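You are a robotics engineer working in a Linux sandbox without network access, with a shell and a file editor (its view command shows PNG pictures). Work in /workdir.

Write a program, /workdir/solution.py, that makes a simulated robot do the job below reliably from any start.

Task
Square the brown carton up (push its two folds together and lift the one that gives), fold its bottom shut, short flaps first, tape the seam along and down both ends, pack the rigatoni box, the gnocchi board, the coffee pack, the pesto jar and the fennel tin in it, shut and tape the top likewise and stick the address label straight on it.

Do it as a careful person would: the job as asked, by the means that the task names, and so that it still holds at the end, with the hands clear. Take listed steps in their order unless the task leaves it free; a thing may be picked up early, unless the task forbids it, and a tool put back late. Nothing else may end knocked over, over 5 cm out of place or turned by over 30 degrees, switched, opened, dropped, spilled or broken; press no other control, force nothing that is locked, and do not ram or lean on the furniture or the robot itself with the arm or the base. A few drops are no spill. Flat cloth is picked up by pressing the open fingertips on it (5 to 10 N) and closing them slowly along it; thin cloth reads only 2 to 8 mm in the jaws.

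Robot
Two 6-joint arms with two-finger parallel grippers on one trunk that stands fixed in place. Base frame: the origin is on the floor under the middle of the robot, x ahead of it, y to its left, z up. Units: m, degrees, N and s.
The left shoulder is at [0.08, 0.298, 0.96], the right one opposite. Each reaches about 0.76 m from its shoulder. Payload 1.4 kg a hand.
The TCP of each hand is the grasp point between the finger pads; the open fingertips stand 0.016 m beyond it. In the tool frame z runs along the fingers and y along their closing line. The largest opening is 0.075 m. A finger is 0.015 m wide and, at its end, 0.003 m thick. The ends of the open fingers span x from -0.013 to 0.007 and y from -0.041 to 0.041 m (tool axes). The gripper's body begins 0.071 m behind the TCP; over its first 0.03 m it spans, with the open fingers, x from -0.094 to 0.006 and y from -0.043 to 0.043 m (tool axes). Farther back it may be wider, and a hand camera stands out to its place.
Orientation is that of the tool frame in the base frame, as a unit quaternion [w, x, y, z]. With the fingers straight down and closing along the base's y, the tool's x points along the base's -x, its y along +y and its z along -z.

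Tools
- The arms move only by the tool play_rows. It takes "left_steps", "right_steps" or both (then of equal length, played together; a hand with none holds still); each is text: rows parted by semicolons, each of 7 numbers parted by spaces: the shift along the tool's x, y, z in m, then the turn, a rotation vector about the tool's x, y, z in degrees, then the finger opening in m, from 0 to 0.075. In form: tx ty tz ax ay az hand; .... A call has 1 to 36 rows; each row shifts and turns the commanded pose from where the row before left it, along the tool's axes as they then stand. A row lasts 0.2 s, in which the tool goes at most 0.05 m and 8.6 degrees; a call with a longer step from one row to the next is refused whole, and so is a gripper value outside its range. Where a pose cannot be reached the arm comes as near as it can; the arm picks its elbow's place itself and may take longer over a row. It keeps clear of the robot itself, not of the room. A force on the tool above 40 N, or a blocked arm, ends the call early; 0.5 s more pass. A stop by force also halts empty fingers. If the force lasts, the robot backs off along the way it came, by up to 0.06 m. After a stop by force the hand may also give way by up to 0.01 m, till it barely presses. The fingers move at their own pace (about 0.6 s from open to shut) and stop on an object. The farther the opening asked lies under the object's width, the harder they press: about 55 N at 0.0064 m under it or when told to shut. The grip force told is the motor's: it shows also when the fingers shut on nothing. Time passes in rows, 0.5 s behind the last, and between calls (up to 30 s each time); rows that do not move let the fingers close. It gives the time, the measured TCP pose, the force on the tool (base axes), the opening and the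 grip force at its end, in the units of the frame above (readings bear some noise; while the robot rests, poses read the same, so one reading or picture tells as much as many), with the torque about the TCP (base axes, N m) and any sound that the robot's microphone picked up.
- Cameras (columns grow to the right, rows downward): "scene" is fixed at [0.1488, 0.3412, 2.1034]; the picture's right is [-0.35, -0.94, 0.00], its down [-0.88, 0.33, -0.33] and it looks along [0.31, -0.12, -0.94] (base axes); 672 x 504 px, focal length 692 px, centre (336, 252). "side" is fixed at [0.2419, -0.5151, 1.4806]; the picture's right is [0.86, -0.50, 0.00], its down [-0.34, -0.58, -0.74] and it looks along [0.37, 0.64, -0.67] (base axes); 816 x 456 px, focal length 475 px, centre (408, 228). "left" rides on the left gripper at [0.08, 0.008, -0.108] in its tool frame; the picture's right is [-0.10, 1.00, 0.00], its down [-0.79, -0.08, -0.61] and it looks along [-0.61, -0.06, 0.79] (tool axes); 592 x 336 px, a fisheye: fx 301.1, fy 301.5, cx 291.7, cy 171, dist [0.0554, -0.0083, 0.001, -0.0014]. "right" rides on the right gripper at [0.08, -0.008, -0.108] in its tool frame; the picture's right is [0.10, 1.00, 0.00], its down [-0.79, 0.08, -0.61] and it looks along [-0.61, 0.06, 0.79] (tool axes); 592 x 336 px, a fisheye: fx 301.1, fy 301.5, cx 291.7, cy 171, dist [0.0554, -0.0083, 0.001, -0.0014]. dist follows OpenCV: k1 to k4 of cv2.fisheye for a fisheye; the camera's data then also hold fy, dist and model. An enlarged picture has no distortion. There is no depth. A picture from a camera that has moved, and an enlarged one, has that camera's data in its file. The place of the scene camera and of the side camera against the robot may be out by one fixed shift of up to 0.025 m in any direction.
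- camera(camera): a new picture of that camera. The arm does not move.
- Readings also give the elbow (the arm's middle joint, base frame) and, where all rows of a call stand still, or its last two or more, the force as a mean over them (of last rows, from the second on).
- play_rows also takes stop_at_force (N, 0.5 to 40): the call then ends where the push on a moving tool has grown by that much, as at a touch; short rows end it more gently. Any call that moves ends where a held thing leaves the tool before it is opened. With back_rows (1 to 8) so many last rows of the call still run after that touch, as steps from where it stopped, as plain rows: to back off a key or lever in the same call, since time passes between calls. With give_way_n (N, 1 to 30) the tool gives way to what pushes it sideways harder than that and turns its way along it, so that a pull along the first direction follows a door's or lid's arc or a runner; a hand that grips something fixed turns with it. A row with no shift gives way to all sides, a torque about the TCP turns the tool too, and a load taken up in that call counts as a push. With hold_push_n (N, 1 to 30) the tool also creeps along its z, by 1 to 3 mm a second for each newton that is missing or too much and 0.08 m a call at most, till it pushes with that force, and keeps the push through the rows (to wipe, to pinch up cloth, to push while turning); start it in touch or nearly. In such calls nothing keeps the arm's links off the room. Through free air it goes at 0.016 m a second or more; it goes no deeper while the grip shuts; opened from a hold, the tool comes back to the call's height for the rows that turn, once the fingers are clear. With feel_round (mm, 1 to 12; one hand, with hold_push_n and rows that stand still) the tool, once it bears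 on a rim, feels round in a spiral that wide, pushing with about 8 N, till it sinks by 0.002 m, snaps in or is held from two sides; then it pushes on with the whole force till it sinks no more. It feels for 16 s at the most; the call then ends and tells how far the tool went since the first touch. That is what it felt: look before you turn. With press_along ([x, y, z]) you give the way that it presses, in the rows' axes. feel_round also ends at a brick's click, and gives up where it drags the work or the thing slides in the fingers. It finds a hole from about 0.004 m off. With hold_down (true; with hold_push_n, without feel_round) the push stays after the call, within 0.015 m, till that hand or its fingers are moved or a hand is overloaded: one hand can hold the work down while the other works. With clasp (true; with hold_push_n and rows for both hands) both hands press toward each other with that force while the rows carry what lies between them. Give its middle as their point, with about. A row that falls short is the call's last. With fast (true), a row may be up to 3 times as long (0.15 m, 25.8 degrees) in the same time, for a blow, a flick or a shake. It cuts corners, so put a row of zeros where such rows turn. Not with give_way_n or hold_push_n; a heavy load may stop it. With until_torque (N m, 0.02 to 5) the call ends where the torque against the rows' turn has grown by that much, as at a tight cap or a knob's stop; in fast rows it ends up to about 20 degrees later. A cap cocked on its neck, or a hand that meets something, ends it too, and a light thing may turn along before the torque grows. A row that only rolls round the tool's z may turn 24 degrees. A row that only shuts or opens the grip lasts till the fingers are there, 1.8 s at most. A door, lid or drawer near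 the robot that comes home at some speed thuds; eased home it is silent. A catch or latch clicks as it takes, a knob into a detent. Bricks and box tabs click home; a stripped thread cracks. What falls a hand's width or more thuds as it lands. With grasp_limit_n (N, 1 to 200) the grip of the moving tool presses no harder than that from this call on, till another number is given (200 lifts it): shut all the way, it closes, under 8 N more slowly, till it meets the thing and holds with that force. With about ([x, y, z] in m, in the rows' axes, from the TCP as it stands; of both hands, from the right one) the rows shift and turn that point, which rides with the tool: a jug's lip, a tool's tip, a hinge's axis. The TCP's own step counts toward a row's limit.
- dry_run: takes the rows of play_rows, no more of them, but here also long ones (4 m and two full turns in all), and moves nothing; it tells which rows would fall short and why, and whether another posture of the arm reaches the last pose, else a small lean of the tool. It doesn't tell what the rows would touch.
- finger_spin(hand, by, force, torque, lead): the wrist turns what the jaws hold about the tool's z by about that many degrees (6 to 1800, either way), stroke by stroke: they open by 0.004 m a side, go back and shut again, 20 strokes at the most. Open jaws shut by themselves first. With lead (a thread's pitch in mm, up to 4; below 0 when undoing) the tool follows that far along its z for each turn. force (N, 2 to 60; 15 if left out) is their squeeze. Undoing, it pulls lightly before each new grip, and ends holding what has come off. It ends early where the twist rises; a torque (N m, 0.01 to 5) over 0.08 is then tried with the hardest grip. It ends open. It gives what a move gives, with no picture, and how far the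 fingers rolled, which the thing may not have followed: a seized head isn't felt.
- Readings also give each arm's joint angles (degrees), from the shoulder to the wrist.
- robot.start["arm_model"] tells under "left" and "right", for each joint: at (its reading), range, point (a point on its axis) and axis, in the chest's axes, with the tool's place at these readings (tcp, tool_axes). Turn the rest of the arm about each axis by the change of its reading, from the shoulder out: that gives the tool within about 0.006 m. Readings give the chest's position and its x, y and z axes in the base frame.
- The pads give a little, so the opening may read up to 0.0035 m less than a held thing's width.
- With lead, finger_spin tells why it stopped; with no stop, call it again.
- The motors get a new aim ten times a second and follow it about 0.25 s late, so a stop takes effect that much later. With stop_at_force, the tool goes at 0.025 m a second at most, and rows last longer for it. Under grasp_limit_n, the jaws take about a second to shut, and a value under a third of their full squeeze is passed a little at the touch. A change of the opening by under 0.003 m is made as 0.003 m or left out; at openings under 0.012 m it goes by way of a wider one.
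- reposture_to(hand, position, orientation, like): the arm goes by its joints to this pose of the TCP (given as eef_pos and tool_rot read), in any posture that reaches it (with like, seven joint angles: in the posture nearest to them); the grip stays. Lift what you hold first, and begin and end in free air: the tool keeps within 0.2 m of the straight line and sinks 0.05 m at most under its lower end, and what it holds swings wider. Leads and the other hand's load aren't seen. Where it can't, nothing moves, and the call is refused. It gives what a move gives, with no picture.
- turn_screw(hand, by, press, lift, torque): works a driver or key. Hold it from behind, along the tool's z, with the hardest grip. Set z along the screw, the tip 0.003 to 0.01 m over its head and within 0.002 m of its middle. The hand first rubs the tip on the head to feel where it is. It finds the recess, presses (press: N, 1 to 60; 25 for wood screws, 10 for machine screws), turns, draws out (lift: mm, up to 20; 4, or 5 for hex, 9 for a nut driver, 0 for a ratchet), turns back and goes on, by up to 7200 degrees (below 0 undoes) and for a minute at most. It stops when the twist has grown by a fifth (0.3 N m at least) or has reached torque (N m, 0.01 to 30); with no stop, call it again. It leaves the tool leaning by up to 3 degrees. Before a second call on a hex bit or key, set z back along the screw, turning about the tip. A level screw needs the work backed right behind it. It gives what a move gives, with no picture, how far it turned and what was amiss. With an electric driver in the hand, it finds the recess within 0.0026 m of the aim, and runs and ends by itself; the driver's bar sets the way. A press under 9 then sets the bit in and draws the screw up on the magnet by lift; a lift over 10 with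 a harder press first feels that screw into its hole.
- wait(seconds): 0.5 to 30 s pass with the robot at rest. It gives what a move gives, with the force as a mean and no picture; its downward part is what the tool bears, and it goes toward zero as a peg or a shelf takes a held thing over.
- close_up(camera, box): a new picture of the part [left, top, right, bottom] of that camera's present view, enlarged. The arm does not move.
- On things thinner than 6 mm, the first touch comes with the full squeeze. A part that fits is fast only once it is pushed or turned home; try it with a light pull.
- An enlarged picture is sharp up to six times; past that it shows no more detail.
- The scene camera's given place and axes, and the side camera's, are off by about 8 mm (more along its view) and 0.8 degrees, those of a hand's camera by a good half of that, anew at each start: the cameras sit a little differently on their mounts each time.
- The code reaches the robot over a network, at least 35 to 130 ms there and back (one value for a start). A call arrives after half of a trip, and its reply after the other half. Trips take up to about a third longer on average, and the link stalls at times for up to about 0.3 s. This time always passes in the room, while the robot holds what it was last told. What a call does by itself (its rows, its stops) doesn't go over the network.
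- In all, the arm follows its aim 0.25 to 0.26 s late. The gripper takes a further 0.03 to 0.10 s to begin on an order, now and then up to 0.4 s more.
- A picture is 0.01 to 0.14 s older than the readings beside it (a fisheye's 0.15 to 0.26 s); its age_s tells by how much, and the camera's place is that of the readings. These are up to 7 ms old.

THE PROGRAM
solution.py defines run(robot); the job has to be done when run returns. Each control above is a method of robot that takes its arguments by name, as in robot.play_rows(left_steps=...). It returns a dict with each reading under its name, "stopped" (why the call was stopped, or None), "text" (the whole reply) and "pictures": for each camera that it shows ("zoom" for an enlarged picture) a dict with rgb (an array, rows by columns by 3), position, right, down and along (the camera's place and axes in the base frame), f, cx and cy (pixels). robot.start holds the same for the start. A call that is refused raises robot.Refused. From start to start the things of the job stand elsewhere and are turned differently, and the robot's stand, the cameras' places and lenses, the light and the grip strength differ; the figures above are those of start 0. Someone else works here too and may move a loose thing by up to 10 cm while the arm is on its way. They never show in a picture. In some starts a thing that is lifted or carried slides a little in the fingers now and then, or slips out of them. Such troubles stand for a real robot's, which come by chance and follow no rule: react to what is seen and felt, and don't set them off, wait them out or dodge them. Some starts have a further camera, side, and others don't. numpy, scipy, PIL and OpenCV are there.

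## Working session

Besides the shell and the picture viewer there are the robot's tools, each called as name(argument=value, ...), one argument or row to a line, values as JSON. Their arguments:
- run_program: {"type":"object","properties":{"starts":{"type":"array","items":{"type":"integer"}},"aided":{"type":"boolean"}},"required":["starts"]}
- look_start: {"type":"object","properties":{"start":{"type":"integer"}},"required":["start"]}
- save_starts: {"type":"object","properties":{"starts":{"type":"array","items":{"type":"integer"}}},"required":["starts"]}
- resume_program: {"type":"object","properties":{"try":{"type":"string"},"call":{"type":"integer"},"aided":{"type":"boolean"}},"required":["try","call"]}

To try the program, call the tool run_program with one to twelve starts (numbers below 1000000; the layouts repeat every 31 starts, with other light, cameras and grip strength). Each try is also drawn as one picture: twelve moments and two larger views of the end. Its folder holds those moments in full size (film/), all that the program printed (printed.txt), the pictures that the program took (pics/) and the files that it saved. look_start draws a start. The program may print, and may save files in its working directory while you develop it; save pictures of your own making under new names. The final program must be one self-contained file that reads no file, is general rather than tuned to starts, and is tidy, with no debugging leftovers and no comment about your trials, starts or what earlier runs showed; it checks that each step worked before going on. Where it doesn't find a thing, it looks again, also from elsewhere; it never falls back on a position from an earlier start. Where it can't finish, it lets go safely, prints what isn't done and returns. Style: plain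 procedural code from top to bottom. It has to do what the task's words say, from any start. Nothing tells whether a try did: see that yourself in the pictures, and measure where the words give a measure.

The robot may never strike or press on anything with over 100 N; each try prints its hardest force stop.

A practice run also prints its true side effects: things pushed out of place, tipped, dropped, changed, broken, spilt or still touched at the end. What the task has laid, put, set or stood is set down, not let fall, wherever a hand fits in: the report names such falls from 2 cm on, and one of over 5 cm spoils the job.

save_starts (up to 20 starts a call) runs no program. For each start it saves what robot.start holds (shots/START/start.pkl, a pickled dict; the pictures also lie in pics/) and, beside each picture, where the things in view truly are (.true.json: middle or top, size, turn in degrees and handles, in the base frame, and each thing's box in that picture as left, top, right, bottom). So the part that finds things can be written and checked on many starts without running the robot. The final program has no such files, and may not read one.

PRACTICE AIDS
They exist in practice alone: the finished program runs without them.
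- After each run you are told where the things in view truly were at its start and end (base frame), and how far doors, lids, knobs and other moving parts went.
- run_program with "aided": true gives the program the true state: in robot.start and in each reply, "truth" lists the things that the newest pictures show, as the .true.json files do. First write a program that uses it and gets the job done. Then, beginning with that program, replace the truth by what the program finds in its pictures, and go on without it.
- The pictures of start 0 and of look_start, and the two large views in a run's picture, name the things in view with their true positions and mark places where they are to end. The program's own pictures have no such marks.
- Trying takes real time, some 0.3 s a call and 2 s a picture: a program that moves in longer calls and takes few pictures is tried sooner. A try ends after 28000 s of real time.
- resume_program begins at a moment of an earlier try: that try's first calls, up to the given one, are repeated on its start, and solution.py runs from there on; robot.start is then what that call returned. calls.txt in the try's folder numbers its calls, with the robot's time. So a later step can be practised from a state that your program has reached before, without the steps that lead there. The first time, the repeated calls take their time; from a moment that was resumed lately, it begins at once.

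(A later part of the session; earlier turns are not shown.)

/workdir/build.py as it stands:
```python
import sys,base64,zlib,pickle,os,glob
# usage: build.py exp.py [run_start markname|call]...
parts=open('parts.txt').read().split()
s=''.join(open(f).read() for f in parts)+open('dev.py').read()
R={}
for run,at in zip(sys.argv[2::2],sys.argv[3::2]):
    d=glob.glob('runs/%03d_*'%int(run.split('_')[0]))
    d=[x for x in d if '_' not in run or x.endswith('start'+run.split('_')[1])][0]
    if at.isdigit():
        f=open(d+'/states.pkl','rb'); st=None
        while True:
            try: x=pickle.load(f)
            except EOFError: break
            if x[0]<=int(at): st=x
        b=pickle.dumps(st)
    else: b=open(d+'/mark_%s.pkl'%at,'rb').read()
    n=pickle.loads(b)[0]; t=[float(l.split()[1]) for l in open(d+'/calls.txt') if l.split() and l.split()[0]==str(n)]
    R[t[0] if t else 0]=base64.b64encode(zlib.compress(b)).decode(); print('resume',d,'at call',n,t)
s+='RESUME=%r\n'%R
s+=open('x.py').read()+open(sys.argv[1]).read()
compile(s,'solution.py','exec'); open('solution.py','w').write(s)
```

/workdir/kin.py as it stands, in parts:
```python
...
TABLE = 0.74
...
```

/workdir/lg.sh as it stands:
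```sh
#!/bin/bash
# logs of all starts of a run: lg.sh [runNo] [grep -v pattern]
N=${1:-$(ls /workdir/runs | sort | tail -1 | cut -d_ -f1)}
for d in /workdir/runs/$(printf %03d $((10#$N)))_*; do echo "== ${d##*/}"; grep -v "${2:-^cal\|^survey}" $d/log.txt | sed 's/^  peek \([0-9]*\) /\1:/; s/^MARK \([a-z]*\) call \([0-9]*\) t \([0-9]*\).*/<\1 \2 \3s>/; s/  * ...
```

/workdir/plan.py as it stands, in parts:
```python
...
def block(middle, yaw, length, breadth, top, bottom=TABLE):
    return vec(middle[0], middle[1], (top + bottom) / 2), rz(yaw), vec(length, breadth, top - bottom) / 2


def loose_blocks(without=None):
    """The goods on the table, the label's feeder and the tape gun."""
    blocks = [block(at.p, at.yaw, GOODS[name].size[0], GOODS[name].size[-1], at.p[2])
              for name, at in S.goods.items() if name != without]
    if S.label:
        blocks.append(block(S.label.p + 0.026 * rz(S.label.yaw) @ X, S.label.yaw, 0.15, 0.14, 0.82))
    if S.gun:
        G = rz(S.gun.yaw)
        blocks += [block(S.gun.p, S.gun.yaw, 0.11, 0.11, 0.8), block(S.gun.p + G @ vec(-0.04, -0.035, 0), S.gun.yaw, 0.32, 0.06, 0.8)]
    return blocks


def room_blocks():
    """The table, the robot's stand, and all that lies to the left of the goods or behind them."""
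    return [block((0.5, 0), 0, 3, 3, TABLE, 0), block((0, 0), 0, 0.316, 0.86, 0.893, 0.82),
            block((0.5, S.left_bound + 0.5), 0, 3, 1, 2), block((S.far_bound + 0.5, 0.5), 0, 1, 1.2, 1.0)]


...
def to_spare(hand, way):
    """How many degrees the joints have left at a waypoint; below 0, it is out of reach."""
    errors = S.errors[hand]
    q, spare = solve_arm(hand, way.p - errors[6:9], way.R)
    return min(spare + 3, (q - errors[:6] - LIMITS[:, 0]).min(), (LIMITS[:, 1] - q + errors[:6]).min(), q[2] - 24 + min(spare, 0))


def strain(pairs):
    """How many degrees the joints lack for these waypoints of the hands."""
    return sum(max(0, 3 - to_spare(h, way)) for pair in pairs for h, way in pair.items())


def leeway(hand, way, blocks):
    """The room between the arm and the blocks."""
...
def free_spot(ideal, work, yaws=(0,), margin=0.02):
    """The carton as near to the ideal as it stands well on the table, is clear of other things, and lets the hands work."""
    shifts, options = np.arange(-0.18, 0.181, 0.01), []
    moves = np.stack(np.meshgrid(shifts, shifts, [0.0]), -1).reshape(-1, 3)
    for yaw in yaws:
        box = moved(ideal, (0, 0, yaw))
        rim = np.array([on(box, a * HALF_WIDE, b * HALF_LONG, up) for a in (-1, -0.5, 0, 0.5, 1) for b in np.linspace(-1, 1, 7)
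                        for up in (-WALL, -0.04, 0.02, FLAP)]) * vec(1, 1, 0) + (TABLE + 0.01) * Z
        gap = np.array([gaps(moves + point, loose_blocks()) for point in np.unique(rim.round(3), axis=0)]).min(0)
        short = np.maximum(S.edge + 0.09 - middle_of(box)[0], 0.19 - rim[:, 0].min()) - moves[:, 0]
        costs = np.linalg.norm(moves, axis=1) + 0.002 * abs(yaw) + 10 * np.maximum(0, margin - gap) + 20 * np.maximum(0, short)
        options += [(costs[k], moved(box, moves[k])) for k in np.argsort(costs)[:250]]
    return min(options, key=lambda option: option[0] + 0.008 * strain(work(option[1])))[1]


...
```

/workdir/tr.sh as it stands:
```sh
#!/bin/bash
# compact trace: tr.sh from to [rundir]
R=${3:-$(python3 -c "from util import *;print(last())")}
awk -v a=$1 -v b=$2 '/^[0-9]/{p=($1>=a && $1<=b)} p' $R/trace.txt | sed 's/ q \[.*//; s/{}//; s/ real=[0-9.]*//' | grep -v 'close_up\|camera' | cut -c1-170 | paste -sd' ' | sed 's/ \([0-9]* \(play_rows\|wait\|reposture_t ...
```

```bash
cd /workdir; python3 - <<'E'
s=open('plan.py').read()
s=s.replace('''    return [block((0.5, 0), 0, 3, 3, TABLE, 0), block((0, 0), 0, 0.316, 0.86, 0.893, 0.82),
''','''    return [block((0.5, 0), 0, 3, 3, TABLE, 0), STAND,
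''')
s=s.replace('''def loose_blocks(''','''STAND = block((0, 0), 0, 0.316, 0.86, 0.893, 0.82)


def loose_blocks(''')
s=s.replace('''    """How many degrees the joints lack for these waypoints of the hands."""
    return sum(max(0, 3 - to_spare(h, way)) for pair in pairs for h, way in pair.items())''','''    """How many degrees the joints lack for these waypoints of the hands; nearness to the robot's stand adds to it."""
    return sum(max(0, 3 - to_spare(h, way)) + 1000 * max(0, 0.028 - leeway(h, way, [STAND])) for pair in pairs for h, way in pair.items())''')
s=s.replace('''    return min(options, key=lambda option: option[0] + 0.008 * strain(work(option[1])))[1]
''','''    best = (np.inf, ideal)
    for cost, box in sorted(options, key=lambda option: option[0]):
        if cost < best[0]:
            best = min(best, (cost + 0.008 * strain(work(box)), box), key=lambda option: option[0])
    return best[1]
''')
open('plan.py','w').write(s)
E
export OMP_NUM_THREADS=1 OPENBLAS_NUM_THREADS=1; python3 dry.py f1.py 2>&1 | sed 's/ r:unclasp 2.\/0//; s/ l:lay_tape 1.\/0//; s/slide \(0...\).*/\1/; s/42,-4\/0 42,-12\/48/std/' | cut -c1-150 | paste -sd';'; python3 build.py f1.py
```

```text
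0 51,-2/0 51,-7/0 std | r:break_cr 16/0 0.11;1 51,-20/2 51,-21/2 41,-11/0 42,-12/48 | r:break_cr 15/0 r:swing_wa 22/0 r:lean_far 30/0 r:fold_lon 22/0 r:lay_tape 12/0 0.07;2 47,-12/13 47,-9/13 std | r:break_cr 16/0 r:swing_wa 21/0 0.03;3 48,-9/-10 48,-11/-10 std | l:swing_wa 12/0 0.08;4 38,-1/-4 38,-5/-4 43,-5/0 std | 0.1 ;5 42,-11/9 43,-14/9 std | 0.09;6 44,-18/-24 44,-19/-24 45,-8/0 41,-9/0 42,-12/48 | l:break_cr 16/0 l:swing_wa 20/0 r:lean_far 22/0 r:fold_lon 14/0 r:lay_tape 12/0 0.07;7 41,-19/-11 42,-13/-11 std | 0.0 ;8 41,-17/0 41,-19/0 42,-7/0 42,-12/48 | r:lean_far 12/0 0.08;9 41,-12/0 41,-6/0 std | 0.0 ;10 49,-2/0 49,-5/0 std | 0.1 ;11 46,-2/0 46,-5/0 std | 0.09;12 43,-17/6 43,-11/6 std | 0.0 ;13 49,-10/11 49,-9/11 std | r:break_cr 16/0 r:swing_wa 18/0 0.05;14 48,-3/6 48,-5/6 46,-4/0 46,-11/48 | r:fetch_gu 14/0 r:lay_tape 15/0 0.08;15 46,-15/-9 45,-17/-9 std | 0.08;16 20,-27/-43 24,-23/-43 48,9/0 42,9/0 34,-25/48 | l:swing_wa 15/0 r:swing_wa 42/0 r:clasp 23/0 l:lean_far 20/0 l:fold_lon 17/0 r:shift_ca 12/0 r:uncl;17 46,-17/0 46,-15/0 std | 0.04;18 36,-12/0 36,-18/0 43,-6/0 42,-6/0 42,-12/48 | 0.12;19 39,-17/2 39,-13/2 std | 0.02;20 40,-14/3 40,-15/3 std | 0.07;21 44,-12/3 44,-13/3 std | 0.07;22 43,-1/20 45,-5/20 std | r:break_cr 16/0 r:swing_wa 21/0 0.11;23 41,-11/17 41,-10/17 43,-5/0 std | 0.05;24 33,-10/-5 33,-13/-5 43,-5/0 42,-4/0 42,-11/48 | 0.1 ;25 49,-8/14 48,-5/14 std | r:break_cr 15/0 r:swing_wa 18/0 0.03;26 38,-20/16 37,-18/16 40,-6/0 38,-4/10 42,-12/48 | r:lean_far 24/0 r:fold_lon 16/0 0.04;27 45,-4/6 46,-7/6 std | 0.09;28 41,-3/28 42,-5/28 43,-5/0 std | r:break_cr 16/0 r:swing_wa 25/0 0.08;29 40,-16/-1 40,-11/-1 std | 0.02;30 47,-4/-36 43,-10/-36 43,-5/0 42,-4/0 41,-11/48 | l:break_cr 26/0 l:swing_wa 34/0 0.13
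```

run_program(
  starts=[9,18,28,14],
  aided=true,
)

```text
start 9: the program ran to its end; ended at 306 s after 169 calls; force stops 0; side effects: pp carton back bottom is still touched; pp gun is still touched; picture: runs/052_start9/film.png
truly, at the start (base frame, m): brown carton middle [0.41, -0.045, 0.742], turned -90.0 degrees; rigatoni box middle [0.591, 0.324, 0.761], turned 10.0 degrees; brown carton inside top [0.36, -0.045, 0.828], turned -90.0 degrees; gnocchi board middle [0.455, 0.44, 0.748], turned 12.0 degrees; coffee pack middle [0.386, 0.341, 0.76], turned -20.0 degrees; pesto jar middle [0.605, 0.144, 0.766], turned 67.0 degrees; fennel tin middle [0.623, 0.008, 0.76], turned -145.0 degrees; address label middle [0.635, -0.3, 0.815], turned -90.0 degrees; red tape gun middle [0.439, -0.466, 0.769], turned 10.0 degrees; brown carton right bottom flap middle [0.315, -0.25, 0.745], turned to -0.0 degrees (shut 90.0, open 0.0); brown carton back bottom flap middle [0.311, -0.215, 0.752], turned to 0.0 degrees (shut 90.0, open 0.0); brown carton left bottom flap middle [0.315, -0.01, 0.749], turned to 0.0 degrees (shut 90.0, open 0.0); brown carton right wall middle [0.41, -0.25, 0.745], turned to 2.0 degrees (shut 90.0, open 0.0); brown carton left wall middle [0.41, -0.01, 0.749], turned to 2.0 degrees (shut 90.0, open 0.0); brown carton back wall middle [0.41, -0.215, 0.752], turned to 178.0 degrees (shut 90.0, open 0.0); brown carton front bottom flap middle [0.311, -0.045, 0.742], turned to 0.0 degrees (shut 90.0, open 0.0)
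truly, at the end (base frame, m): brown carton middle [0.328, -0.195, 0.881], turned -53.0 degrees; rigatoni box middle [0.591, 0.324, 0.761], turned 10.0 degrees; brown carton inside top [0.397, -0.142, 0.931], turned -53.0 degrees; gnocchi board middle [0.455, 0.44, 0.748], turned 12.0 degrees; coffee pack middle [0.386, 0.341, 0.76], turned -20.0 degrees; pesto jar middle [0.605, 0.144, 0.766], turned 67.0 degrees; fennel tin middle [0.623, 0.008, 0.76], turned -145.0 degrees; address label middle [0.635, -0.3, 0.815], turned -90.0 degrees; brown carton left bottom flap middle [0.349, -0.08, 0.933], turned to 90.0 degrees (shut 90.0, open 0.0); red tape gun middle [0.483, -0.254, 1.091], turned 131.0 degrees; brown carton left wall middle [0.323, -0.046, 0.881], turned to 89.9 degrees (shut 90.0, open 0.0); brown carton back bottom flap middle [0.431, -0.116, 0.937], turned to 90.3 degrees (shut 90.0, open 0.0); brown carton back wall middle [0.466, -0.09, 0.881], turned to 90.1 degrees (shut 90.0, open 0.0); brown carton front bottom flap middle [0.327, -0.196, 0.98], turned to -1.4 degrees (shut 90.0, open 0.0); brown carton left top flap middle [0.323, -0.046, 0.786], turned to 1.2 degrees (shut 90.0, open 0.0); brown carton right bottom flap middle [0.445, -0.205, 0.933], turned to 90.0 degrees (shut 90.0, open 0.0)
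truly, parts that move: brown carton right bottom flap turns from 90 (shut) to 0 (open) degrees: -0 at the start, -0 to 118.6 on the way, 90 at the end; brown carton back bottom flap turns from 90 (shut) to 0 (open) degrees: 0 at the start, 0 to 90.3 on the way, 90.3 at the end; brown carton left bottom flap turns from 90 (shut) to 0 (open) degrees: 0 at the start, 0 to 119.7 on the way, 90 at the end; brown carton right wall turns from 90 (shut) to 0 (open) degrees: 2 at the start, 2 to 135 on the way, 90 at the end; brown carton left wall turns from 90 (shut) to 0 (open) degrees: 2 at the start, 2 to 135 on the way, 89.9 at the end; brown carton back wall turns from 90 (shut) to 0 (open) degrees: 178 at the start, 45 to 178 on the way, 90.1 at the end; brown carton front bottom flap turns from 90 (shut) to 0 (open) degrees: 0 at the start, -4 to 4.1 on the way, -1.4 at the end; brown carton back top flap turns from 90 (shut) to 0 (open) degrees: 0 at the start, 0 to 13.1 on the way, 13.1 at the end

start 18: the program ran to its end; ended at 321 s after 177 calls; force stops 0; side effects: pp carton back bottom is still touched; pp gun is still touched; picture: runs/052_start18/film.png
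truly, at the start (base frame, m): brown carton middle [0.36, -0.045, 0.742], turned -90.0 degrees; rigatoni box middle [0.329, 0.349, 0.761], turned -4.0 degrees; brown carton inside top [0.31, -0.045, 0.828], turned -90.0 degrees; gnocchi board middle [0.406, 0.44, 0.748], turned -10.0 degrees; coffee pack middle [0.46, 0.283, 0.76], turned 2.0 degrees; pesto jar middle [0.551, 0.265, 0.766], turned -76.0 degrees; fennel tin middle [0.335, 0.117, 0.76], turned -124.0 degrees; address label middle [0.585, -0.3, 0.815], turned -90.0 degrees; brown carton left bottom flap middle [0.265, -0.01, 0.749], turned to 0.0 degrees (shut 90.0, open 0.0); brown carton front bottom flap middle [0.261, -0.045, 0.742], turned to 0.0 degrees (shut 90.0, open 0.0); brown carton left wall middle [0.36, -0.01, 0.749], turned to 2.0 degrees (shut 90.0, open 0.0); brown carton back bottom flap middle [0.261, -0.215, 0.752], turned to 0.0 degrees (shut 90.0, open 0.0); brown carton left top flap middle [0.455, -0.01, 0.749], turned to 0.0 degrees (shut 90.0, open 0.0); brown carton back wall middle [0.36, -0.215, 0.752], turned to 178.0 degrees (shut 90.0, open 0.0); brown carton front top flap middle [0.459, -0.045, 0.742], turned to 0.0 degrees (shut 90.0, open 0.0); brown carton right bottom flap middle [0.265, -0.25, 0.745], turned to -0.0 degrees (shut 90.0, open 0.0)
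truly, at the end (base frame, m): brown carton middle [0.32, -0.185, 0.881], turned -49.0 degrees; rigatoni box middle [0.329, 0.349, 0.761], turned -4.0 degrees; brown carton inside top [0.385, -0.128, 0.931], turned -49.0 degrees; gnocchi board middle [0.406, 0.44, 0.748], turned -10.0 degrees; coffee pack middle [0.46, 0.283, 0.76], turned 2.0 degrees; pesto jar middle [0.551, 0.265, 0.766], turned -76.0 degrees; fennel tin middle [0.321, 0.128, 0.76], turned -123.0 degrees; address label middle [0.585, -0.3, 0.815], turned -90.0 degrees; brown carton left bottom flap middle [0.334, -0.071, 0.933], turned to 90.0 degrees (shut 90.0, open 0.0); red tape gun middle [0.48, -0.236, 1.091], turned 148.0 degrees; brown carton left wall middle [0.306, -0.038, 0.881], turned to 88.8 degrees (shut 90.0, open 0.0); brown carton back bottom flap middle [0.421, -0.102, 0.937], turned to 90.3 degrees (shut 90.0, open 0.0); brown carton back wall middle [0.453, -0.074, 0.881], turned to 91.2 degrees (shut 90.0, open 0.0); brown carton front bottom flap middle [0.319, -0.186, 0.98], turned to -1.4 degrees (shut 90.0, open 0.0); brown carton left top flap middle [0.307, -0.039, 0.786], turned to 1.2 degrees (shut 90.0, open 0.0); brown carton right bottom flap middle [0.439, -0.188, 0.933], turned to 90.0 degrees (shut 90.0, open 0.0)
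truly, parts that move: brown carton left bottom flap turns from 90 (shut) to 0 (open) degrees: 0 at the start, 0 to 117.1 on the way, 90 at the end; brown carton front bottom flap turns from 90 (shut) to 0 (open) degrees: 0 at the start, -3.4 to 7.5 on the way, -1.4 at the end; brown carton left wall turns from 90 (shut) to 0 (open) degrees: 2 at the start, 2 to 135 on the way, 88.8 at the end; brown carton back bottom flap turns from 90 (shut) to 0 (open) degrees: 0 at the start, 0 to 90.3 on the way, 90.3 at the end; brown carton left top flap turns from 90 (shut) to 0 (open) degrees: 0 at the start, 0 to 2.8 on the way, 1.2 at the end; brown carton back wall turns from 90 (shut) to 0 (open) degrees: 178 at the start, 45 to 178 on the way, 91.2 at the end; brown carton front top flap turns from 90 (shut) to 0 (open) degrees: 0 at the start, -10 to 1.2 on the way, -10 at the end; brown carton right bottom flap turns from 90 (shut) to 0 (open) degrees: -0 at the start, -0 to 117.4 on the way, 90 at the end

start 28: the program ran to its end; ended at 365 s after 201 calls; force stops 0; side effects: pp carton back bottom is still touched; pp gun is still touched; picture: runs/052_start28/film.png
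truly, at the start (base frame, m): brown carton middle [0.377, 0.035, 0.742], turned -62.0 degrees; rigatoni box middle [0.656, 0.341, 0.761], turned 91.0 degrees; brown carton inside top [0.333, 0.012, 0.828], turned -62.0 degrees; gnocchi board middle [0.353, 0.26, 0.748], turned -65.0 degrees; coffee pack middle [0.578, 0.114, 0.76], turned -71.0 degrees; pesto jar middle [0.508, 0.337, 0.766], turned -14.0 degrees; fennel tin middle [0.504, 0.448, 0.76], turned -93.0 degrees; address label middle [0.725, -0.209, 0.815], turned -85.0 degrees; brown carton front bottom flap middle [0.289, -0.011, 0.742], turned to 0.0 degrees (shut 90.0, open 0.0); brown carton left bottom flap middle [0.276, 0.022, 0.749], turned to 0.0 degrees (shut 90.0, open 0.0); brown carton back bottom flap middle [0.368, -0.162, 0.752], turned to 0.0 degrees (shut 90.0, open 0.0); brown carton left wall middle [0.36, 0.066, 0.749], turned to 2.0 degrees (shut 90.0, open 0.0); brown carton right bottom flap middle [0.387, -0.191, 0.745], turned to -0.0 degrees (shut 90.0, open 0.0); brown carton back wall middle [0.455, -0.116, 0.752], turned to 178.0 degrees (shut 90.0, open 0.0); brown carton left top flap middle [0.445, 0.11, 0.749], turned to 0.0 degrees (shut 90.0, open 0.0); brown carton right wall middle [0.472, -0.147, 0.745], turned to 2.0 degrees (shut 90.0, open 0.0)
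truly, at the end (base frame, m): brown carton middle [0.331, -0.189, 0.881], turned -51.0 degrees; rigatoni box middle [0.656, 0.341, 0.761], turned 91.0 degrees; brown carton inside top [0.399, -0.135, 0.931], turned -51.0 degrees; gnocchi board middle [0.353, 0.26, 0.748], turned -65.0 degrees; coffee pack middle [0.587, 0.118, 0.76], turned -63.0 degrees; pesto jar middle [0.508, 0.337, 0.766], turned -14.0 degrees; fennel tin middle [0.504, 0.448, 0.76], turned -93.0 degrees; address label middle [0.725, -0.209, 0.815], turned -85.0 degrees; brown carton back bottom flap middle [0.435, -0.11, 0.937], turned to 90.3 degrees (shut 90.0, open 0.0); brown carton back wall middle [0.469, -0.083, 0.881], turned to 91.2 degrees (shut 90.0, open 0.0); red tape gun middle [0.293, 0.01, 1.081], turned -56.0 degrees; brown carton left bottom flap middle [0.35, -0.075, 0.933], turned to 90.0 degrees (shut 90.0, open 0.0); brown carton right bottom flap middle [0.45, -0.197, 0.933], turned to 90.0 degrees (shut 90.0, open 0.0); brown carton left wall middle [0.324, -0.041, 0.881], turned to 88.8 degrees (shut 90.0, open 0.0); brown carton back top flap middle [0.467, -0.084, 0.783], turned to 3.2 degrees (shut 90.0, open 0.0); brown carton right wall middle [0.476, -0.231, 0.881], turned to 88.8 degrees (shut 90.0, open 0.0)
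truly, parts that move: brown carton front bottom flap turns from 90 (shut) to 0 (open) degrees: 0 at the start, -4 to 4.4 on the way, -1.4 at the end; brown carton left bottom flap turns from 90 (shut) to 0 (open) degrees: 0 at the start, 0 to 116.2 on the way, 90 at the end; brown carton back bottom flap turns from 90 (shut) to 0 (open) degrees: 0 at the start, 0 to 90.3 on the way, 90.3 at the end; brown carton left wall turns from 90 (shut) to 0 (open) degrees: 2 at the start, 2 to 135 on the way, 88.8 at the end; brown carton right bottom flap turns from 90 (shut) to 0 (open) degrees: -0 at the start, -0 to 118.3 on the way, 90 at the end; brown carton back wall turns from 90 (shut) to 0 (open) degrees: 178 at the start, 45 to 178 on the way, 91.2 at the end; brown carton left top flap turns from 90 (shut) to 0 (open) degrees: 0 at the start, 0 to 4.2 on the way, 1.2 at the end; brown carton right wall turns from 90 (shut) to 0 (open) degrees: 2 at the start, 2 to 135 on the way, 88.8 at the end

start 14: the program ran to its end; ended at 245 s after 146 calls; force stops 0; side effects: none; picture: runs/052_start14/film.png
truly, at the start (base frame, m): brown carton middle [0.474, 0.041, 0.742], turned -84.0 degrees; rigatoni box middle [0.462, 0.321, 0.761], turned -91.0 degrees; brown carton inside top [0.425, 0.036, 0.828], turned -84.0 degrees; gnocchi board middle [0.69, 0.194, 0.748], turned -21.0 degrees; coffee pack middle [0.657, 0.316, 0.76], turned -80.0 degrees; pesto jar middle [0.467, 0.461, 0.766], turned -75.0 degrees; fennel tin middle [0.559, 0.473, 0.76], turned 50.0 degrees; address label middle [0.818, -0.253, 0.815], turned -104.0 degrees; brown carton front bottom flap middle [0.376, 0.032, 0.742], turned to 0.0 degrees (shut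 90.0, open 0.0); brown carton left bottom flap middle [0.376, 0.067, 0.749], turned to 0.0 degrees (shut 90.0, open 0.0); brown carton back bottom flap middle [0.392, -0.138, 0.752], turned to 0.0 degrees (shut 90.0, open 0.0); brown carton right bottom flap middle [0.4, -0.172, 0.745], turned to -0.0 degrees (shut 90.0, open 0.0); brown carton left wall middle [0.471, 0.076, 0.749], turned to 2.0 degrees (shut 90.0, open 0.0); brown carton back wall middle [0.491, -0.128, 0.752], turned to 178.0 degrees (shut 90.0, open 0.0); brown carton right wall middle [0.494, -0.163, 0.745], turned to 2.0 degrees (shut 90.0, open 0.0); brown carton left top flap middle [0.565, 0.085, 0.749], turned to 0.0 degrees (shut 90.0, open 0.0)
truly, at the end (base frame, m): brown carton middle [0.364, -0.173, 0.881], turned -57.0 degrees; rigatoni box middle [0.462, 0.321, 0.761], turned -91.0 degrees; brown carton inside top [0.436, -0.125, 0.931], turned -57.0 degrees; gnocchi board middle [0.69, 0.194, 0.748], turned -21.0 degrees; coffee pack middle [0.657, 0.316, 0.76], turned -80.0 degrees; pesto jar middle [0.467, 0.461, 0.766], turned -75.0 degrees; fennel tin middle [0.559, 0.473, 0.76], turned 50.0 degrees; address label middle [0.818, -0.253, 0.815], turned -104.0 degrees; brown carton front bottom flap middle [0.363, -0.173, 0.98], turned to -0.4 degrees (shut 90.0, open 0.0); brown carton left bottom flap middle [0.393, -0.06, 0.935], turned to 87.2 degrees (shut 90.0, open 0.0); brown carton right bottom flap middle [0.479, -0.191, 0.935], turned to 87.4 degrees (shut 90.0, open 0.0); brown carton left wall middle [0.37, -0.023, 0.881], turned to 89.8 degrees (shut 90.0, open 0.0); brown carton right wall middle [0.503, -0.227, 0.881], turned to 89.8 degrees (shut 90.0, open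 0.0); brown carton back bottom flap middle [0.481, -0.096, 0.965], turned to 50.3 degrees (shut 90.0, open 0.0); brown carton back wall middle [0.509, -0.078, 0.881], turned to 90.2 degrees (shut 90.0, open 0.0); brown carton left top flap middle [0.37, -0.024, 0.787], turned to 1.2 degrees (shut 90.0, open 0.0)
truly, parts that move: brown carton front bottom flap turns from 90 (shut) to 0 (open) degrees: 0 at the start, -2.7 to 5.1 on the way, -0.4 at the end; brown carton left bottom flap turns from 90 (shut) to 0 (open) degrees: 0 at the start, 0 to 116.4 on the way, 87.2 at the end; brown carton back bottom flap turns from 90 (shut) to 0 (open) degrees: 0 at the start, 0 to 90.3 on the way, 50.3 at the end; brown carton right bottom flap turns from 90 (shut) to 0 (open) degrees: -0 at the start, -0 to 114 on the way, 87.4 at the end; brown carton left wall turns from 90 (shut) to 0 (open) degrees: 2 at the start, 2 to 135 on the way, 89.8 at the end; brown carton back wall turns from 90 (shut) to 0 (open) degrees: 178 at the start, 45 to 178 on the way, 90.2 at the end; brown carton right wall turns from 90 (shut) to 0 (open) degrees: 2 at the start, 2 to 135 on the way, 89.8 at the end; brown carton left top flap turns from 90 (shut) to 0 (open) degrees: 0 at the start, 0 to 2.1 on the way, 1.2 at the end
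```

```bash
cd /workdir; ./lg.sh
```

```text
== 052_start14
<survey 50 63s>; 55:push rw=4; 58:eighty rw=70
LOC 63 [0.476 -0.038] h 5 off [1 -2] [19 0 0 0 -0] sup 0.62 err [1 -1 14] 1 ;  rw=19; <crease 63 92s>; slide 0.08; 66:cage rw=19; 68:ninety rw=98; 70:hundred ltf=2 rw=101; 73:over ltf=2 rw=135
LOC 79 [0.476 -0.042] h 4 off [-1 7] [91 0 -0 -0 -0] sup 0.72 err [1 -1 -2] 0 ;  rw=91; <square 79 125s>; 84:hang rw=89
LOC 91 [0.454 -0.04 ] h -0 off [-6 -0] [89 -1 1 -1 -0] sup 0.74 err [-1 -0 2] 0 ;  rw=90; <stand 91 146s>; s7 2.4; s17 4.1; s28 5.8; s42 6.1; s58 5.9; s73 5.4; s87 5.0; s99 5.1; s109 4.9; 102:bent lbf=115 rbf=110 rw=90; 107:lean bbf=68 lbf=88 rbf=88 rw=90; 129:near bbf=51 fbf=-3 ftf=-11 lbf=87 rbf=92 rw=90
LOC 135 [0.51 -0.063] h -13 off [56 -23] [90 45 49 63 68] sup 0.72 err [-0 1 0] 1 ;  bbf=50 lbf=87 rbf=87 rw=90; <fold 135 223s>
LOC 146 None ;  bbf=50 lbf=87 rbf=87 rw=90
FAIL Unfinished turn ['need']
EASED right 141 unclasp [0.6 -0.24 1.01] [-3 64 14 106 46 -62] 27deg 0mm; END 146 245.0
== 052_start18
<survey 52 73s>; 57:push rw=4; 60:eighty rw=69
LOC 65 [0.364 -0.12 ] h -1 off [2 -0] [19 0 0 -0 0] sup 0.79 err [0 1 14] 0 ;  rw=19; <crease 65 99s>; slide 0.12; 68:cage rw=19; 70:ninety rw=96; 72:hundred ltf=3 rw=99; 75:over ltf=3 rw=135
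LOC 81 [0.363 -0.162] h -1 off [-0 10] [92 -0 0 -0 -1] sup 0.87 err [1 0 -2] -0 ;  rw=91; <square 81 134s>
LOC 92 [0.429 -0.056] h 0 off [-1 4] [88 -0 -0 0 -0] sup 0.93 err [0 2 -1] 1 ;  rw=88; 97:hang rw=86
LOC 104 [0.413 -0.048] h 3 off [-7 2] [85 1 -1 1 -1] sup 0.87 err [-0 3 0] 1 ;  rw=86; <stand 104 175s>; s7 2.0; s17 4.4; s29 6.0; s44 6.0; s60 5.5; s74 6.0; s88 5.7; s100 5.5; s112 5.2; 115:bent lbf=117 rbf=117 rw=89; 120:lean bbf=68 lbf=88 rbf=89 rw=89; 141:near bbf=51 fbf=-3 ftf=-10 lbf=87 rbf=91 rw=89
LOC 147 [0.468 -0.064] h -8 off [56 -16] [88 45 52 74 67] sup 0.66 err [-0 3 0] 0 ;  bbf=51 lbf=86 rbf=88 rw=89; <fold 147 254s>
LOC 158 [0.401 -0.13 ] h 38 off [-19 -10] [89 45 52 67 62] sup 0.68 err [2 -1 0] 1 ;  bbf=51 lbf=86 rbf=88 rw=89; <turn 158 277s>; <gun 167 300s>; drop None; Traceback (most recent call last):;  File "solution.py", line 1424, in run;  try: main(robot);  ~~~~^^^^^^^;  File "solution.py", line 1449, in main;  hold_flaps(box); lay_tape(box);  ~~~~~~~~^^^^^;  File "solution.py", line 1289, in lay_tape;  S.point["right"] = S.roller = S.roller + (0.012 - drop) * GUN_GRASP.T @ X;  ~~~~~~^~~~~~; TypeError: unsupported operand type(s) for -: 'float' and 'NoneType'; 
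EASED right 122 lean_far_flap [0.48 -0.26 1.03] [-13 14 97 55 22 -123] 8deg 0mm
EASED right 153 unclasp [0.55 -0.25 1.01] [-4 63 14 111 46 -65] 27deg 0mm; END 177 321.4
== 052_start28
<survey 58 85s>; 63:push rw=3; 66:eighty rw=69
LOC 71 [0.401 -0.032] h 28 off [1 -2] [19 0 -0 -0 -0] sup 0.67 err [2 1 14] 1 ;  rw=19; <crease 71 113s>; slide 0.09; 74:cage rw=19; 76:ninety rw=97; 78:hundred ltf=4 rw=101; 81:over ltf=4 rw=135
LOC 87 [0.408 -0.04 ] h 28 off [-3 10] [92 0 -0 -0 -1] sup 0.69 err [1 2 -2] 0 ;  rw=91; <square 87 149s>
LOC 98 [0.427 -0.047] h 2 off [-3 2] [82 -0 0 0 -0] sup 0.82 err [1 2 1] 1 ;  rw=81; 103:hang rw=85
LOC 110 [0.414 -0.038] h 2 off [-6 2] [84 0 -0 1 -1] sup 0.87 err [1 3 0] 0 ;  rw=85; <stand 110 190s>; s7 2.5; s16 4.4; s27 6.2; s41 6.8; s57 7.1; s71 7.2; s85 7.3; s98 6.6; s111 6.1; 121:bent lbf=115 rbf=117 rw=89; 126:lean bbf=68 lbf=88 rbf=89 rw=90; 148:near bbf=51 fbf=-4 ftf=-10 lbf=87 rbf=91 rw=89
LOC 154 [0.467 -0.061] h -11 off [53 -22] [89 44 52 68 71] sup 0.72 err [1 3 0] -0 ;  bbf=51 lbf=87 rbf=88 rw=89; <fold 154 268s>
LOC 165 [0.398 -0.135] h 36 off [-22 -15] [89 40 51 58 64] sup 0.56 err [4 -0 0] -0 ;  bbf=50 lbf=87 rbf=88 rw=89; <turn 165 290s>; <gun 173 311s>; drop 0.013649787361296961; edge 0.011034215393114485; 192:half bbf=90 lbf=90 rbf=90; !! 199 the left forearm leant on something, up to 6 N; !! 200 right hand out of reach, approached as far as the arm can: row 2 (row 2: the arm would meet the other arm; sho; 201:STOP bbf=90 btf=3 lbf=90 rbf=90 rw=89
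FAIL Stopped out of reach ['lay_tape', 'play', 'play']
EASED right 82 swing_walls [0.48 -0.21 0.98] [3 61 15 106 58 -30] 22deg 0mm
EASED right 160 unclasp [0.56 -0.25 1.01] [-5 63 14 109 45 -67] 24deg 0mm; END 201 365.3
== 052_start9
<survey 50 68s>; 55:push rw=3; 58:eighty rw=70
LOC 63 [0.403 -0.117] h -0 off [-1 1] [19 0 0 0 -0] sup 0.80 err [0 1 14] 0 ;  rw=20; <crease 63 97s>; slide 0.0; 66:cage rw=20; 68:ninety rw=99; 70:hundred rw=101; 73:over rw=135
LOC 79 [0.402 -0.04 ] h -1 off [-1 9] [92 0 0 0 -0] sup 0.82 err [1 2 -2] -0 ;  rw=91; <square 79 131s>; 84:hang rw=89
LOC 91 [0.412 -0.035] h -0 off [-8 5] [87 1 -1 1 -1] sup 0.72 err [-1 4 0] 0 ;  rw=90; <stand 91 153s>; s8 1.9; s17 4.8; s29 6.1; s43 7.4; s59 7.2; s74 7.3; s88 7.2; s102 6.1; s113 5.9; 102:bent lbf=120 rbf=119 rw=90; 107:lean bbf=69 lbf=89 rbf=88 rw=90; 128:near bbf=52 fbf=-4 ftf=-12 lbf=87 rbf=90 rw=90
LOC 134 [0.467 -0.056] h -12 off [54 -21] [90 44 52 71 68] sup 0.59 err [-1 1 0] 0 ;  bbf=51 lbf=87 rbf=87 rw=90; <fold 134 231s>
LOC 145 [0.401 -0.141] h 35 off [-19 -21] [90 45 50 63 65] sup 0.56 err [3 -0 0] 0 ;  bbf=50 lbf=87 rbf=87 rw=90; <turn 145 254s>; <gun 159 285s>; drop None; Traceback (most recent call last):;  File "solution.py", line 1424, in run;  try: main(robot);  ~~~~^^^^^^^;  File "solution.py", line 1449, in main;  hold_flaps(box); lay_tape(box);  ~~~~~~~~^^^^^;  File "solution.py", line 1289, in lay_tape;  S.point["right"] = S.roller = S.roller + (0.012 - drop) * GUN_GRASP.T @ X;  ~~~~~~^~~~~~; TypeError: unsupported operand type(s) for -: 'float' and 'NoneType'; 
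EASED right 140 unclasp [0.56 -0.25 1.01] [-5 63 14 110 45 -64] 26deg 0mm; END 169 305.4
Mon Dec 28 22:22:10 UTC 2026
```

```bash
cd /workdir; ./tr.sh 110 131 runs/052_start9 | cut -c1-215; sed -n '/^def press_long_flap/,/^def fold_flaps\|^GUN/p' job_old.py | head -50
```

```text
110 t=193.3 l cmd [0.478 0.165 1.025] err [-0 2 -3] rot [0 0 0] F [5 1 1] w 0.0747 r cmd [0.477 -0.235 1.025] err [2 1 1] rot [-1 0 -0] F [-3 3 -2] w 0.0751
111 t=196.8 l cmd [0.319 -0.035 0.949] err [-1 2 -1] rot [0 0 0] F [-5 4 -2] w 0.0000 r cmd [0.475 -0.035 1 ] err [0 1 -1] rot [-0 0 0] F [7 1 3] w 0.0000
112 t=198.2 l cmd [0.319 -0.035 0.949] err [1 3 -1] rot [0 -0 1] ff [2 -0 0] F [-1 1 -2] w 0.0000 r cmd [0.462 -0.038 0.99 ] err [-0 3 0] rot [1 -0 0] ff [-3 0 -2] F [9 1 4] w 0.0000
113 t=199.5 l cmd [0.319 -0.035 0.949] err [1 3 -1] rot [0 -0 0] ff [1 -0 0] F [1 0 2] w 0.0000 r cmd [0.452 -0.041 0.977] err [2 4 4] rot [1 -1 1] ff [-2 0 -2] F [6 2 4] w 0.0000
114 t=200.5 l cmd [0.319 -0.035 0.949] err [1 3 -1] rot [0 -0 0] ff [1 -0 0] F [-0 0 1] w 0.0000 r cmd [0.447 -0.044 0.966] err [2 6 5] rot [1 -1 1] ff [-2 0 -3] F [4 2 4] w 0.0000
115 t=201.5 l cmd [0.319 -0.035 0.949] err [1 3 -1] rot [0 -0 0] ff [1 -0 0] F [-2 -1 -1] w 0.0000 r cmd [0.445 -0.046 0.955] err [1 6 3] rot [1 -1 1] ff [-2 0 -4] F [5 2 4] w 0.0000
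116 t=202.7 l cmd [0.319 -0.035 0.949] err [-0 2 -1] rot [0 -0 0] ff [1 -0 0] F [2 -2 1] w 0.0000 r cmd [0.445 -0.049 0.944] err [1 3 3] rot [1 -0 0] ff [-1 0 -4] F [0 0 5] w 0.0000
117 t=204.2 l cmd [0.319 -0.035 0.949] err [-1 1 -1] rot [0 0 0] F [0 1 -2] w 0.0000 r cmd [0.445 -0.05 0.941] err [7 -1 -0] rot [-0 -2 -0] ff [-0 0 -16] F [-0 -1 14] w 0.0000
118 t=205.7 l cmd [0.32 -0.035 1.005] err [-1 1 -0] rot [-0 0 0] F [-3 3 -1] w 0.0000
119 t=206.9 l cmd [0.333 -0.035 1.004] err [5 3 -0] rot [0 -2 1] ff [3 -0 -0] F [-4 2 -2] w 0.0000 r cmd [0.445 -0.05 0.941] err [5 1 -0] rot [0 -1 -0] ff [-2 0 -16] F [0 1 14] w 0.0000
120 t=208.2 l cmd [0.353 -0.035 0.999] err [-0 3 -2] rot [0 -0 0] ff [3 -0 -1] F [-6 2 -2] w 0.0000 r cmd [0.445 -0.05 0.941] err [4 2 -1] rot [0 -1 -0] ff [-2 0 -16] F [-2 -0 13] w 0.0000
121 t=209.4 l cmd [0.366 -0.032 0.987] err [-5 3 -4] rot [0 1 0] ff [2 -0 -2] F [-6 3 -2] w 0.0000 r cmd [0.445 -0.05 0.941] err [3 1 -1] rot [-0 -1 0] ff [-2 0 -16] F [-2 -1 12] w 0.0000
122 t=210.7 l cmd [0.375 -0.028 0.973] err [-1 5 -5] rot [1 0 1] ff [2 -0 -3] F [-0 -0 2] w 0.0000 r cmd [0.445 -0.05 0.941] err [-13 -13 -22] rot [-4 4 -2] ff [-2 0 -16] F [1 0 4] w 0.0000
123 t=211.9 l cmd [0.38 -0.024 0.955] err [-3 3 -1] rot [0 0 -0] ff [1 -0 -3] F [-5 2 7] w 0.0000 r cmd [0.445 -0.05 0.941] err [-11 -14 -22] rot [-4 4 -2] ff [-1 0 -16] F [3 2 3] w 0.0000
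124 t=213.2 l cmd [0.38 -0.02 0.941] err [5 -4 12] rot [-2 -3 -1] ff [1 -0 -4] F [-4 1 17] w 0.0000 r cmd [0.445 -0.05 0.941] err [-4 -14 -20] rot [-5 2 -3] ff [-0 0 -16] F [4 0 3] w 0.0000
125 t=214.2 l cmd [0.38 -0.02 0.941] err [7 -3 10] rot [-1 -4 -1] ff [1 -0 -10] F [-5 3 20] w 0.0000 r cmd [0.445 -0.05 0.941] err [-2 -14 -19] rot [-4 2 -3] ff [-1 0 -16] F [4 1 2] w 0.0000
126 t=215.2 l cmd [0.38 -0.02 0.941] err [6 -3 6] rot [-1 -3 -1] ff [1 -0 -13] F [-4 2 21] w 0.0000 r cmd [0.445 -0.05 0.941] err [-2 -14 -19] rot [-4 2 -3] ff [-1 0 -16] F [5 1 2] w 0.0000
127 t=216.2 l cmd [0.38 -0.02 0.941] err [6 -2 3] rot [-1 -3 -1] ff [0 -0 -16] F [-5 0 20] w 0.0000 r cmd [0.445 -0.05 0.941] err [-2 -14 -19] rot [-4 2 -3] ff [-0 0 -16] F [7 3 4] w 0.0000
129 wait t=225.2 {'seconds': 8}
130 t=229.3 l cmd [0.35 0.145 1.025] err [1 2 -3] rot [0 0 0] F [-1 -1 -2] w 0.0000 r cmd [0.475 -0.215 1.025] err [-1 0 1] rot [-0 -0 -0] F [-4 1 -1] w 0.0000
131 t=231.3 l cmd [0.342 0.175 1.051] err [1 1 -1] rot [-0 -0 -0] F [-3 2 -4] w 0.0751 r cmd [0.342 -0.245 1.051] err [1 1 1] rot [-0 -0 0] F [-2 0 -2] w 0.0751
def press_long_flap(box, hand, backing):
    """Bends a long flap flat, always pushing square to it, while the other hand holds the carton at its waypoint."""
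    s, other = SIDE[hand], OTHER[hand]
    for _ in range(12):
        across, _, up = (contact(hand) - box.c) @ box.F
        angle = np.degrees(np.arctan2(HALF_WIDE + s * across + 0.004, up - 0.004))
        if angle > 83:
            break
        normal = box.F @ vec(s * cos(angle + 5), 0, -sin(angle + 5))
        push = np.clip(effort(hand) @ normal, 3, 14) * normal
        log(hand, 'angle %.0f r %.3f push %.1f' % (angle, np.hypot(HALF_WIDE + s * across, up), np.linalg.norm(push)))
        play({hand: [flap_way(box, hand, min(angle + 14, 90))._replace(push=push)],
              other: [backing._replace(push=backing.push - 0.7 * push * vec(1, 1, 0))]}, step=0.008)
    play({hand: [flap_way(box, hand, 90, 16)], other: [backing]}, step=0.01, rest=1)
    return angle > 83


def fold_long_flaps(box):
    """Presses the far flap flat while the left hand backs the carton, then the near flap."""
    play({"left": [on_long_flap(box, "left", 0, 0.06, 0.17, 0.03)] + [on_long_flap(box, "left", 0, 0.012, 0, off) for off in (0.025, 0.001)],
          "right": [on_long_flap(box, "right", 30, 0.08, -0.16, 0.035)] + [flap_way(box, "right", 30, 0, off) for off in (0.03, 0.005)]})
    press_long_flap(box, "right", S.cmd["left"])
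    peek('far'); mark('far')
    play({"left": [on_long_flap(box, "left", 0, 0.012, 0, 0.015), flap_way(box, "left", 0, 0, 0.015), flap_way(box, "left", 0)]})
    press_long_flap(box, "left", S.cmd["right"])
    peek('near'); mark('near')
    call("wait", seconds=8)
    play(both([{h: flap_way(box, h, *at) for h in SIDE} for at in ((88, 8), (72, 4), (55, 0), (45, 0, 0.015))]
              + [{h: on_long_flap(box, h, 45, 0.08, 0.18 * s, 0.04) for h, s in SIDE.items()}]), step=0.02)
    peek('free'); mark('folded')


def clasping(middle, F, pitch, half, newtons=0.0):
    """Both hands, with shut fingers against the short walls."""
    return {h: tip(middle + F @ vec(0, s * half, 0), F @ ry(-pitch) @ rx(-s * 30) @ DOWN, 0, -s * newtons * F @ Y)
            for h, s in SIDE.items()}


def shift_carton(box, goal, pitch=52):
    """Takes the carton between both hands and stands it at another place, turned."""
    a, b = box.c - 0.05 * Z, goal.c - 0.05 * Z
    play(both([clasping(a + 0.08 * Z, box.F, pitch, 0.18), clasping(a, box.F, pitch, 0.145)]))
    play(both([clasping(a, box.F, pitch, 0.124), clasping(a, box.F, pitch, 0.124, 7)]), step=0.007, rest=2)
    peek('clasp')
    play(both([clasping(a + t * (b - a) + 0.015 * Z, box.F @ rz(t * heading(box.F.T @ goal.F)), pitch, 0.124, 7)
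               for t in np.linspace(0, 1, 8)]), step=0.012, swing=5)
    play(both([clasping(b - 0.002 * Z, goal.F, pitch, 0.124, 7)]), step=0.006, rest=1)
    peek('turned')
    play(both([clasping(b, goal.F, pitch, 0.124), clasping(b, goal.F, pitch, 0.15), clasping(b + 0.08 * Z, goal.F, pitch + 10, 0.16)]), step=0.015)
    mark('turned')
```

```bash
cd /workdir; ./tr.sh 135 141 runs/052_start9 | cut -c1-215; ./tr.sh 186 200 runs/052_start28 | cut -c1-200; grep -n "^19[0-9]\|^200" -A3 runs/052_start28/trace.txt | grep '!!' | cut -c1-300
```

```text
135 t=236.2 l cmd [0.504 0.12 0.996] err [-1 1 -1] rot [0 0 -0] F [-6 -0 -3] w 0.0000 r cmd [0.43 -0.232 0.996] err [-1 2 0] rot [-0 0 0] F [1 0 2] w 0.0000
136 t=237.6 l cmd [0.496 0.086 0.896] err [-2 2 0] rot [-0 -0 -0] F [-2 1 2] w 0.0000 r cmd [0.437 -0.198 0.896] err [-1 -0 2] rot [-0 -0 0] F [0 -1 2] w 0.0000
137 t=240.1 l cmd [0.492 0.065 0.896] err [-3 0 -1] rot [-0 0 -1] ff [-1 -7 0] F [3 6 0] w 0.0000 r cmd [0.441 -0.178 0.896] err [-1 2 1] rot [0 0 0] ff [1 7 0] F [-2 -6 2] w 0.0000
138 t=245.6 l cmd [0.328 -0.037 0.912] err [-0 1 0] rot [-0 -0 0] ff [5 -5 0] F [-5 10 -2] w 0.0000 r cmd [0.512 -0.203 0.912] err [2 2 2] rot [0 -2 -0] ff [-5 5 0] F [-7 -1 -2] w 0.0000
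139 t=247.0 l cmd [0.328 -0.037 0.894] err [0 1 3] rot [-0 -0 0] ff [5 -5 0] F [-4 3 3] w 0.0000 r cmd [0.512 -0.203 0.894] err [2 3 2] rot [0 -1 -0] ff [-5 5 0] F [7 -4 2] w 0.0000
140 t=248.8 l cmd [0.309 -0.02 0.896] err [-1 2 -3] rot [0 0 -0] F [1 -5 -0] w 0.0000 r cmd [0.531 -0.22 0.896] err [0 2 -1] rot [-0 -10 -0] F [7 -0 1] w 0.0000
141 t=250.3 l cmd [0.286 0 0.996] err [-0 1 -3] rot [0 0 -0] F [1 1 -2] w 0.0000 r cmd [0.554 -0.24 0.996] err [2 3 0] rot [-2 -26 -1] F [-6 2 -3] w 0.0000
186 t=338.9 r cmd [0.471 -0.235 0.929] err [1 1 1] rot [0 -0 1] ff [-7 5 1] F [-0 -3 -9] w 0.0218
187 t=342.3 r cmd [0.46 -0.221 0.953] err [-16 14 2] rot [2 3 1] ff [-1 2 0] F [3 -1 -1] w 0.0218
188 t=343.4 r cmd [0.459 -0.218 0.951] err [-10 6 -1] rot [1 2 0] ff [1 1 -8] F [2 -2 4] w 0.0218
189 t=344.4 r cmd [0.445 -0.199 0.95 ] err [9 -8 -0] rot [-1 -1 0] ff [2 1 -8] F [1 -2 4] w 0.0218
190 t=346.0 r cmd [0.415 -0.159 0.949] err [12 -9 0] rot [-2 -2 -0] ff [2 1 -8] F [5 -2 5] w 0.0218
191 t=347.8 r cmd [0.383 -0.114 0.949] err [2 0 0] rot [0 -0 1] ff [0 2 -8] F [3 -0 5] w 0.0218
193 t=351.8 l cmd [0.443 0.091 1.017] err [1 0 0] rot [1 -0 0] F [-8 -1 -3] w 0.0000
194 t=354.0 r cmd [0.368 -0.094 0.95 ] err [-3 8 -0] rot [2 1 0] ff [0 1 -8] F [0 -0 0] w 0.0218
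195 t=356.0 r cmd [0.353 -0.074 0.95 ] err [-0 0 -1] rot [0 0 -0] ff [-0 0 -8] F [0 -1 1] w 0.0218
196 t=358.1 r cmd [0.34 -0.055 0.949] err [0 -3 -1] rot [-0 0 -0] ff [-1 -0 -8] F [2 -1 4] w 0.0218
197 t=360.0 r cmd [0.328 -0.039 0.948] err [-1 -5 -0] rot [-1 0 -0] ff [-1 0 -8] F [0 -1 5] w 0.0218
198 t=362.2 l cmd [0.443 -0.089 0.949] err [-0 -1 1] rot [-0 -0 -0] F [-4 2 2] w 0.0000
199 t=364.2 l cmd [0.443 -0.089 0.941] err [9 -1 -3] rot [0 -3 1] ff [0 0 -22] F [-0 1 18] w 0.0000  ['the left forearm leant on something, up to 6 N']
200 t=365.3 r cmd [0.309 -0.013 0.926] err [18 -37 23] rot [-1 1 -1] ff [0 0 -1] F [2 -6 -1] w 0.0218  ['right hand out of reach, approached as far as the arm can: row 2 (row 2: the arm would meet the
409-    !! None ['the left forearm leant on something, up to 6 N']
412-    !! None ['right hand out of reach, approached as far as the arm can: row 2 (row 2: the arm would meet the other arm; short by 0.003 m and 1.0 degrees)', 'the left forearm leant on something, up to 5 N']
```

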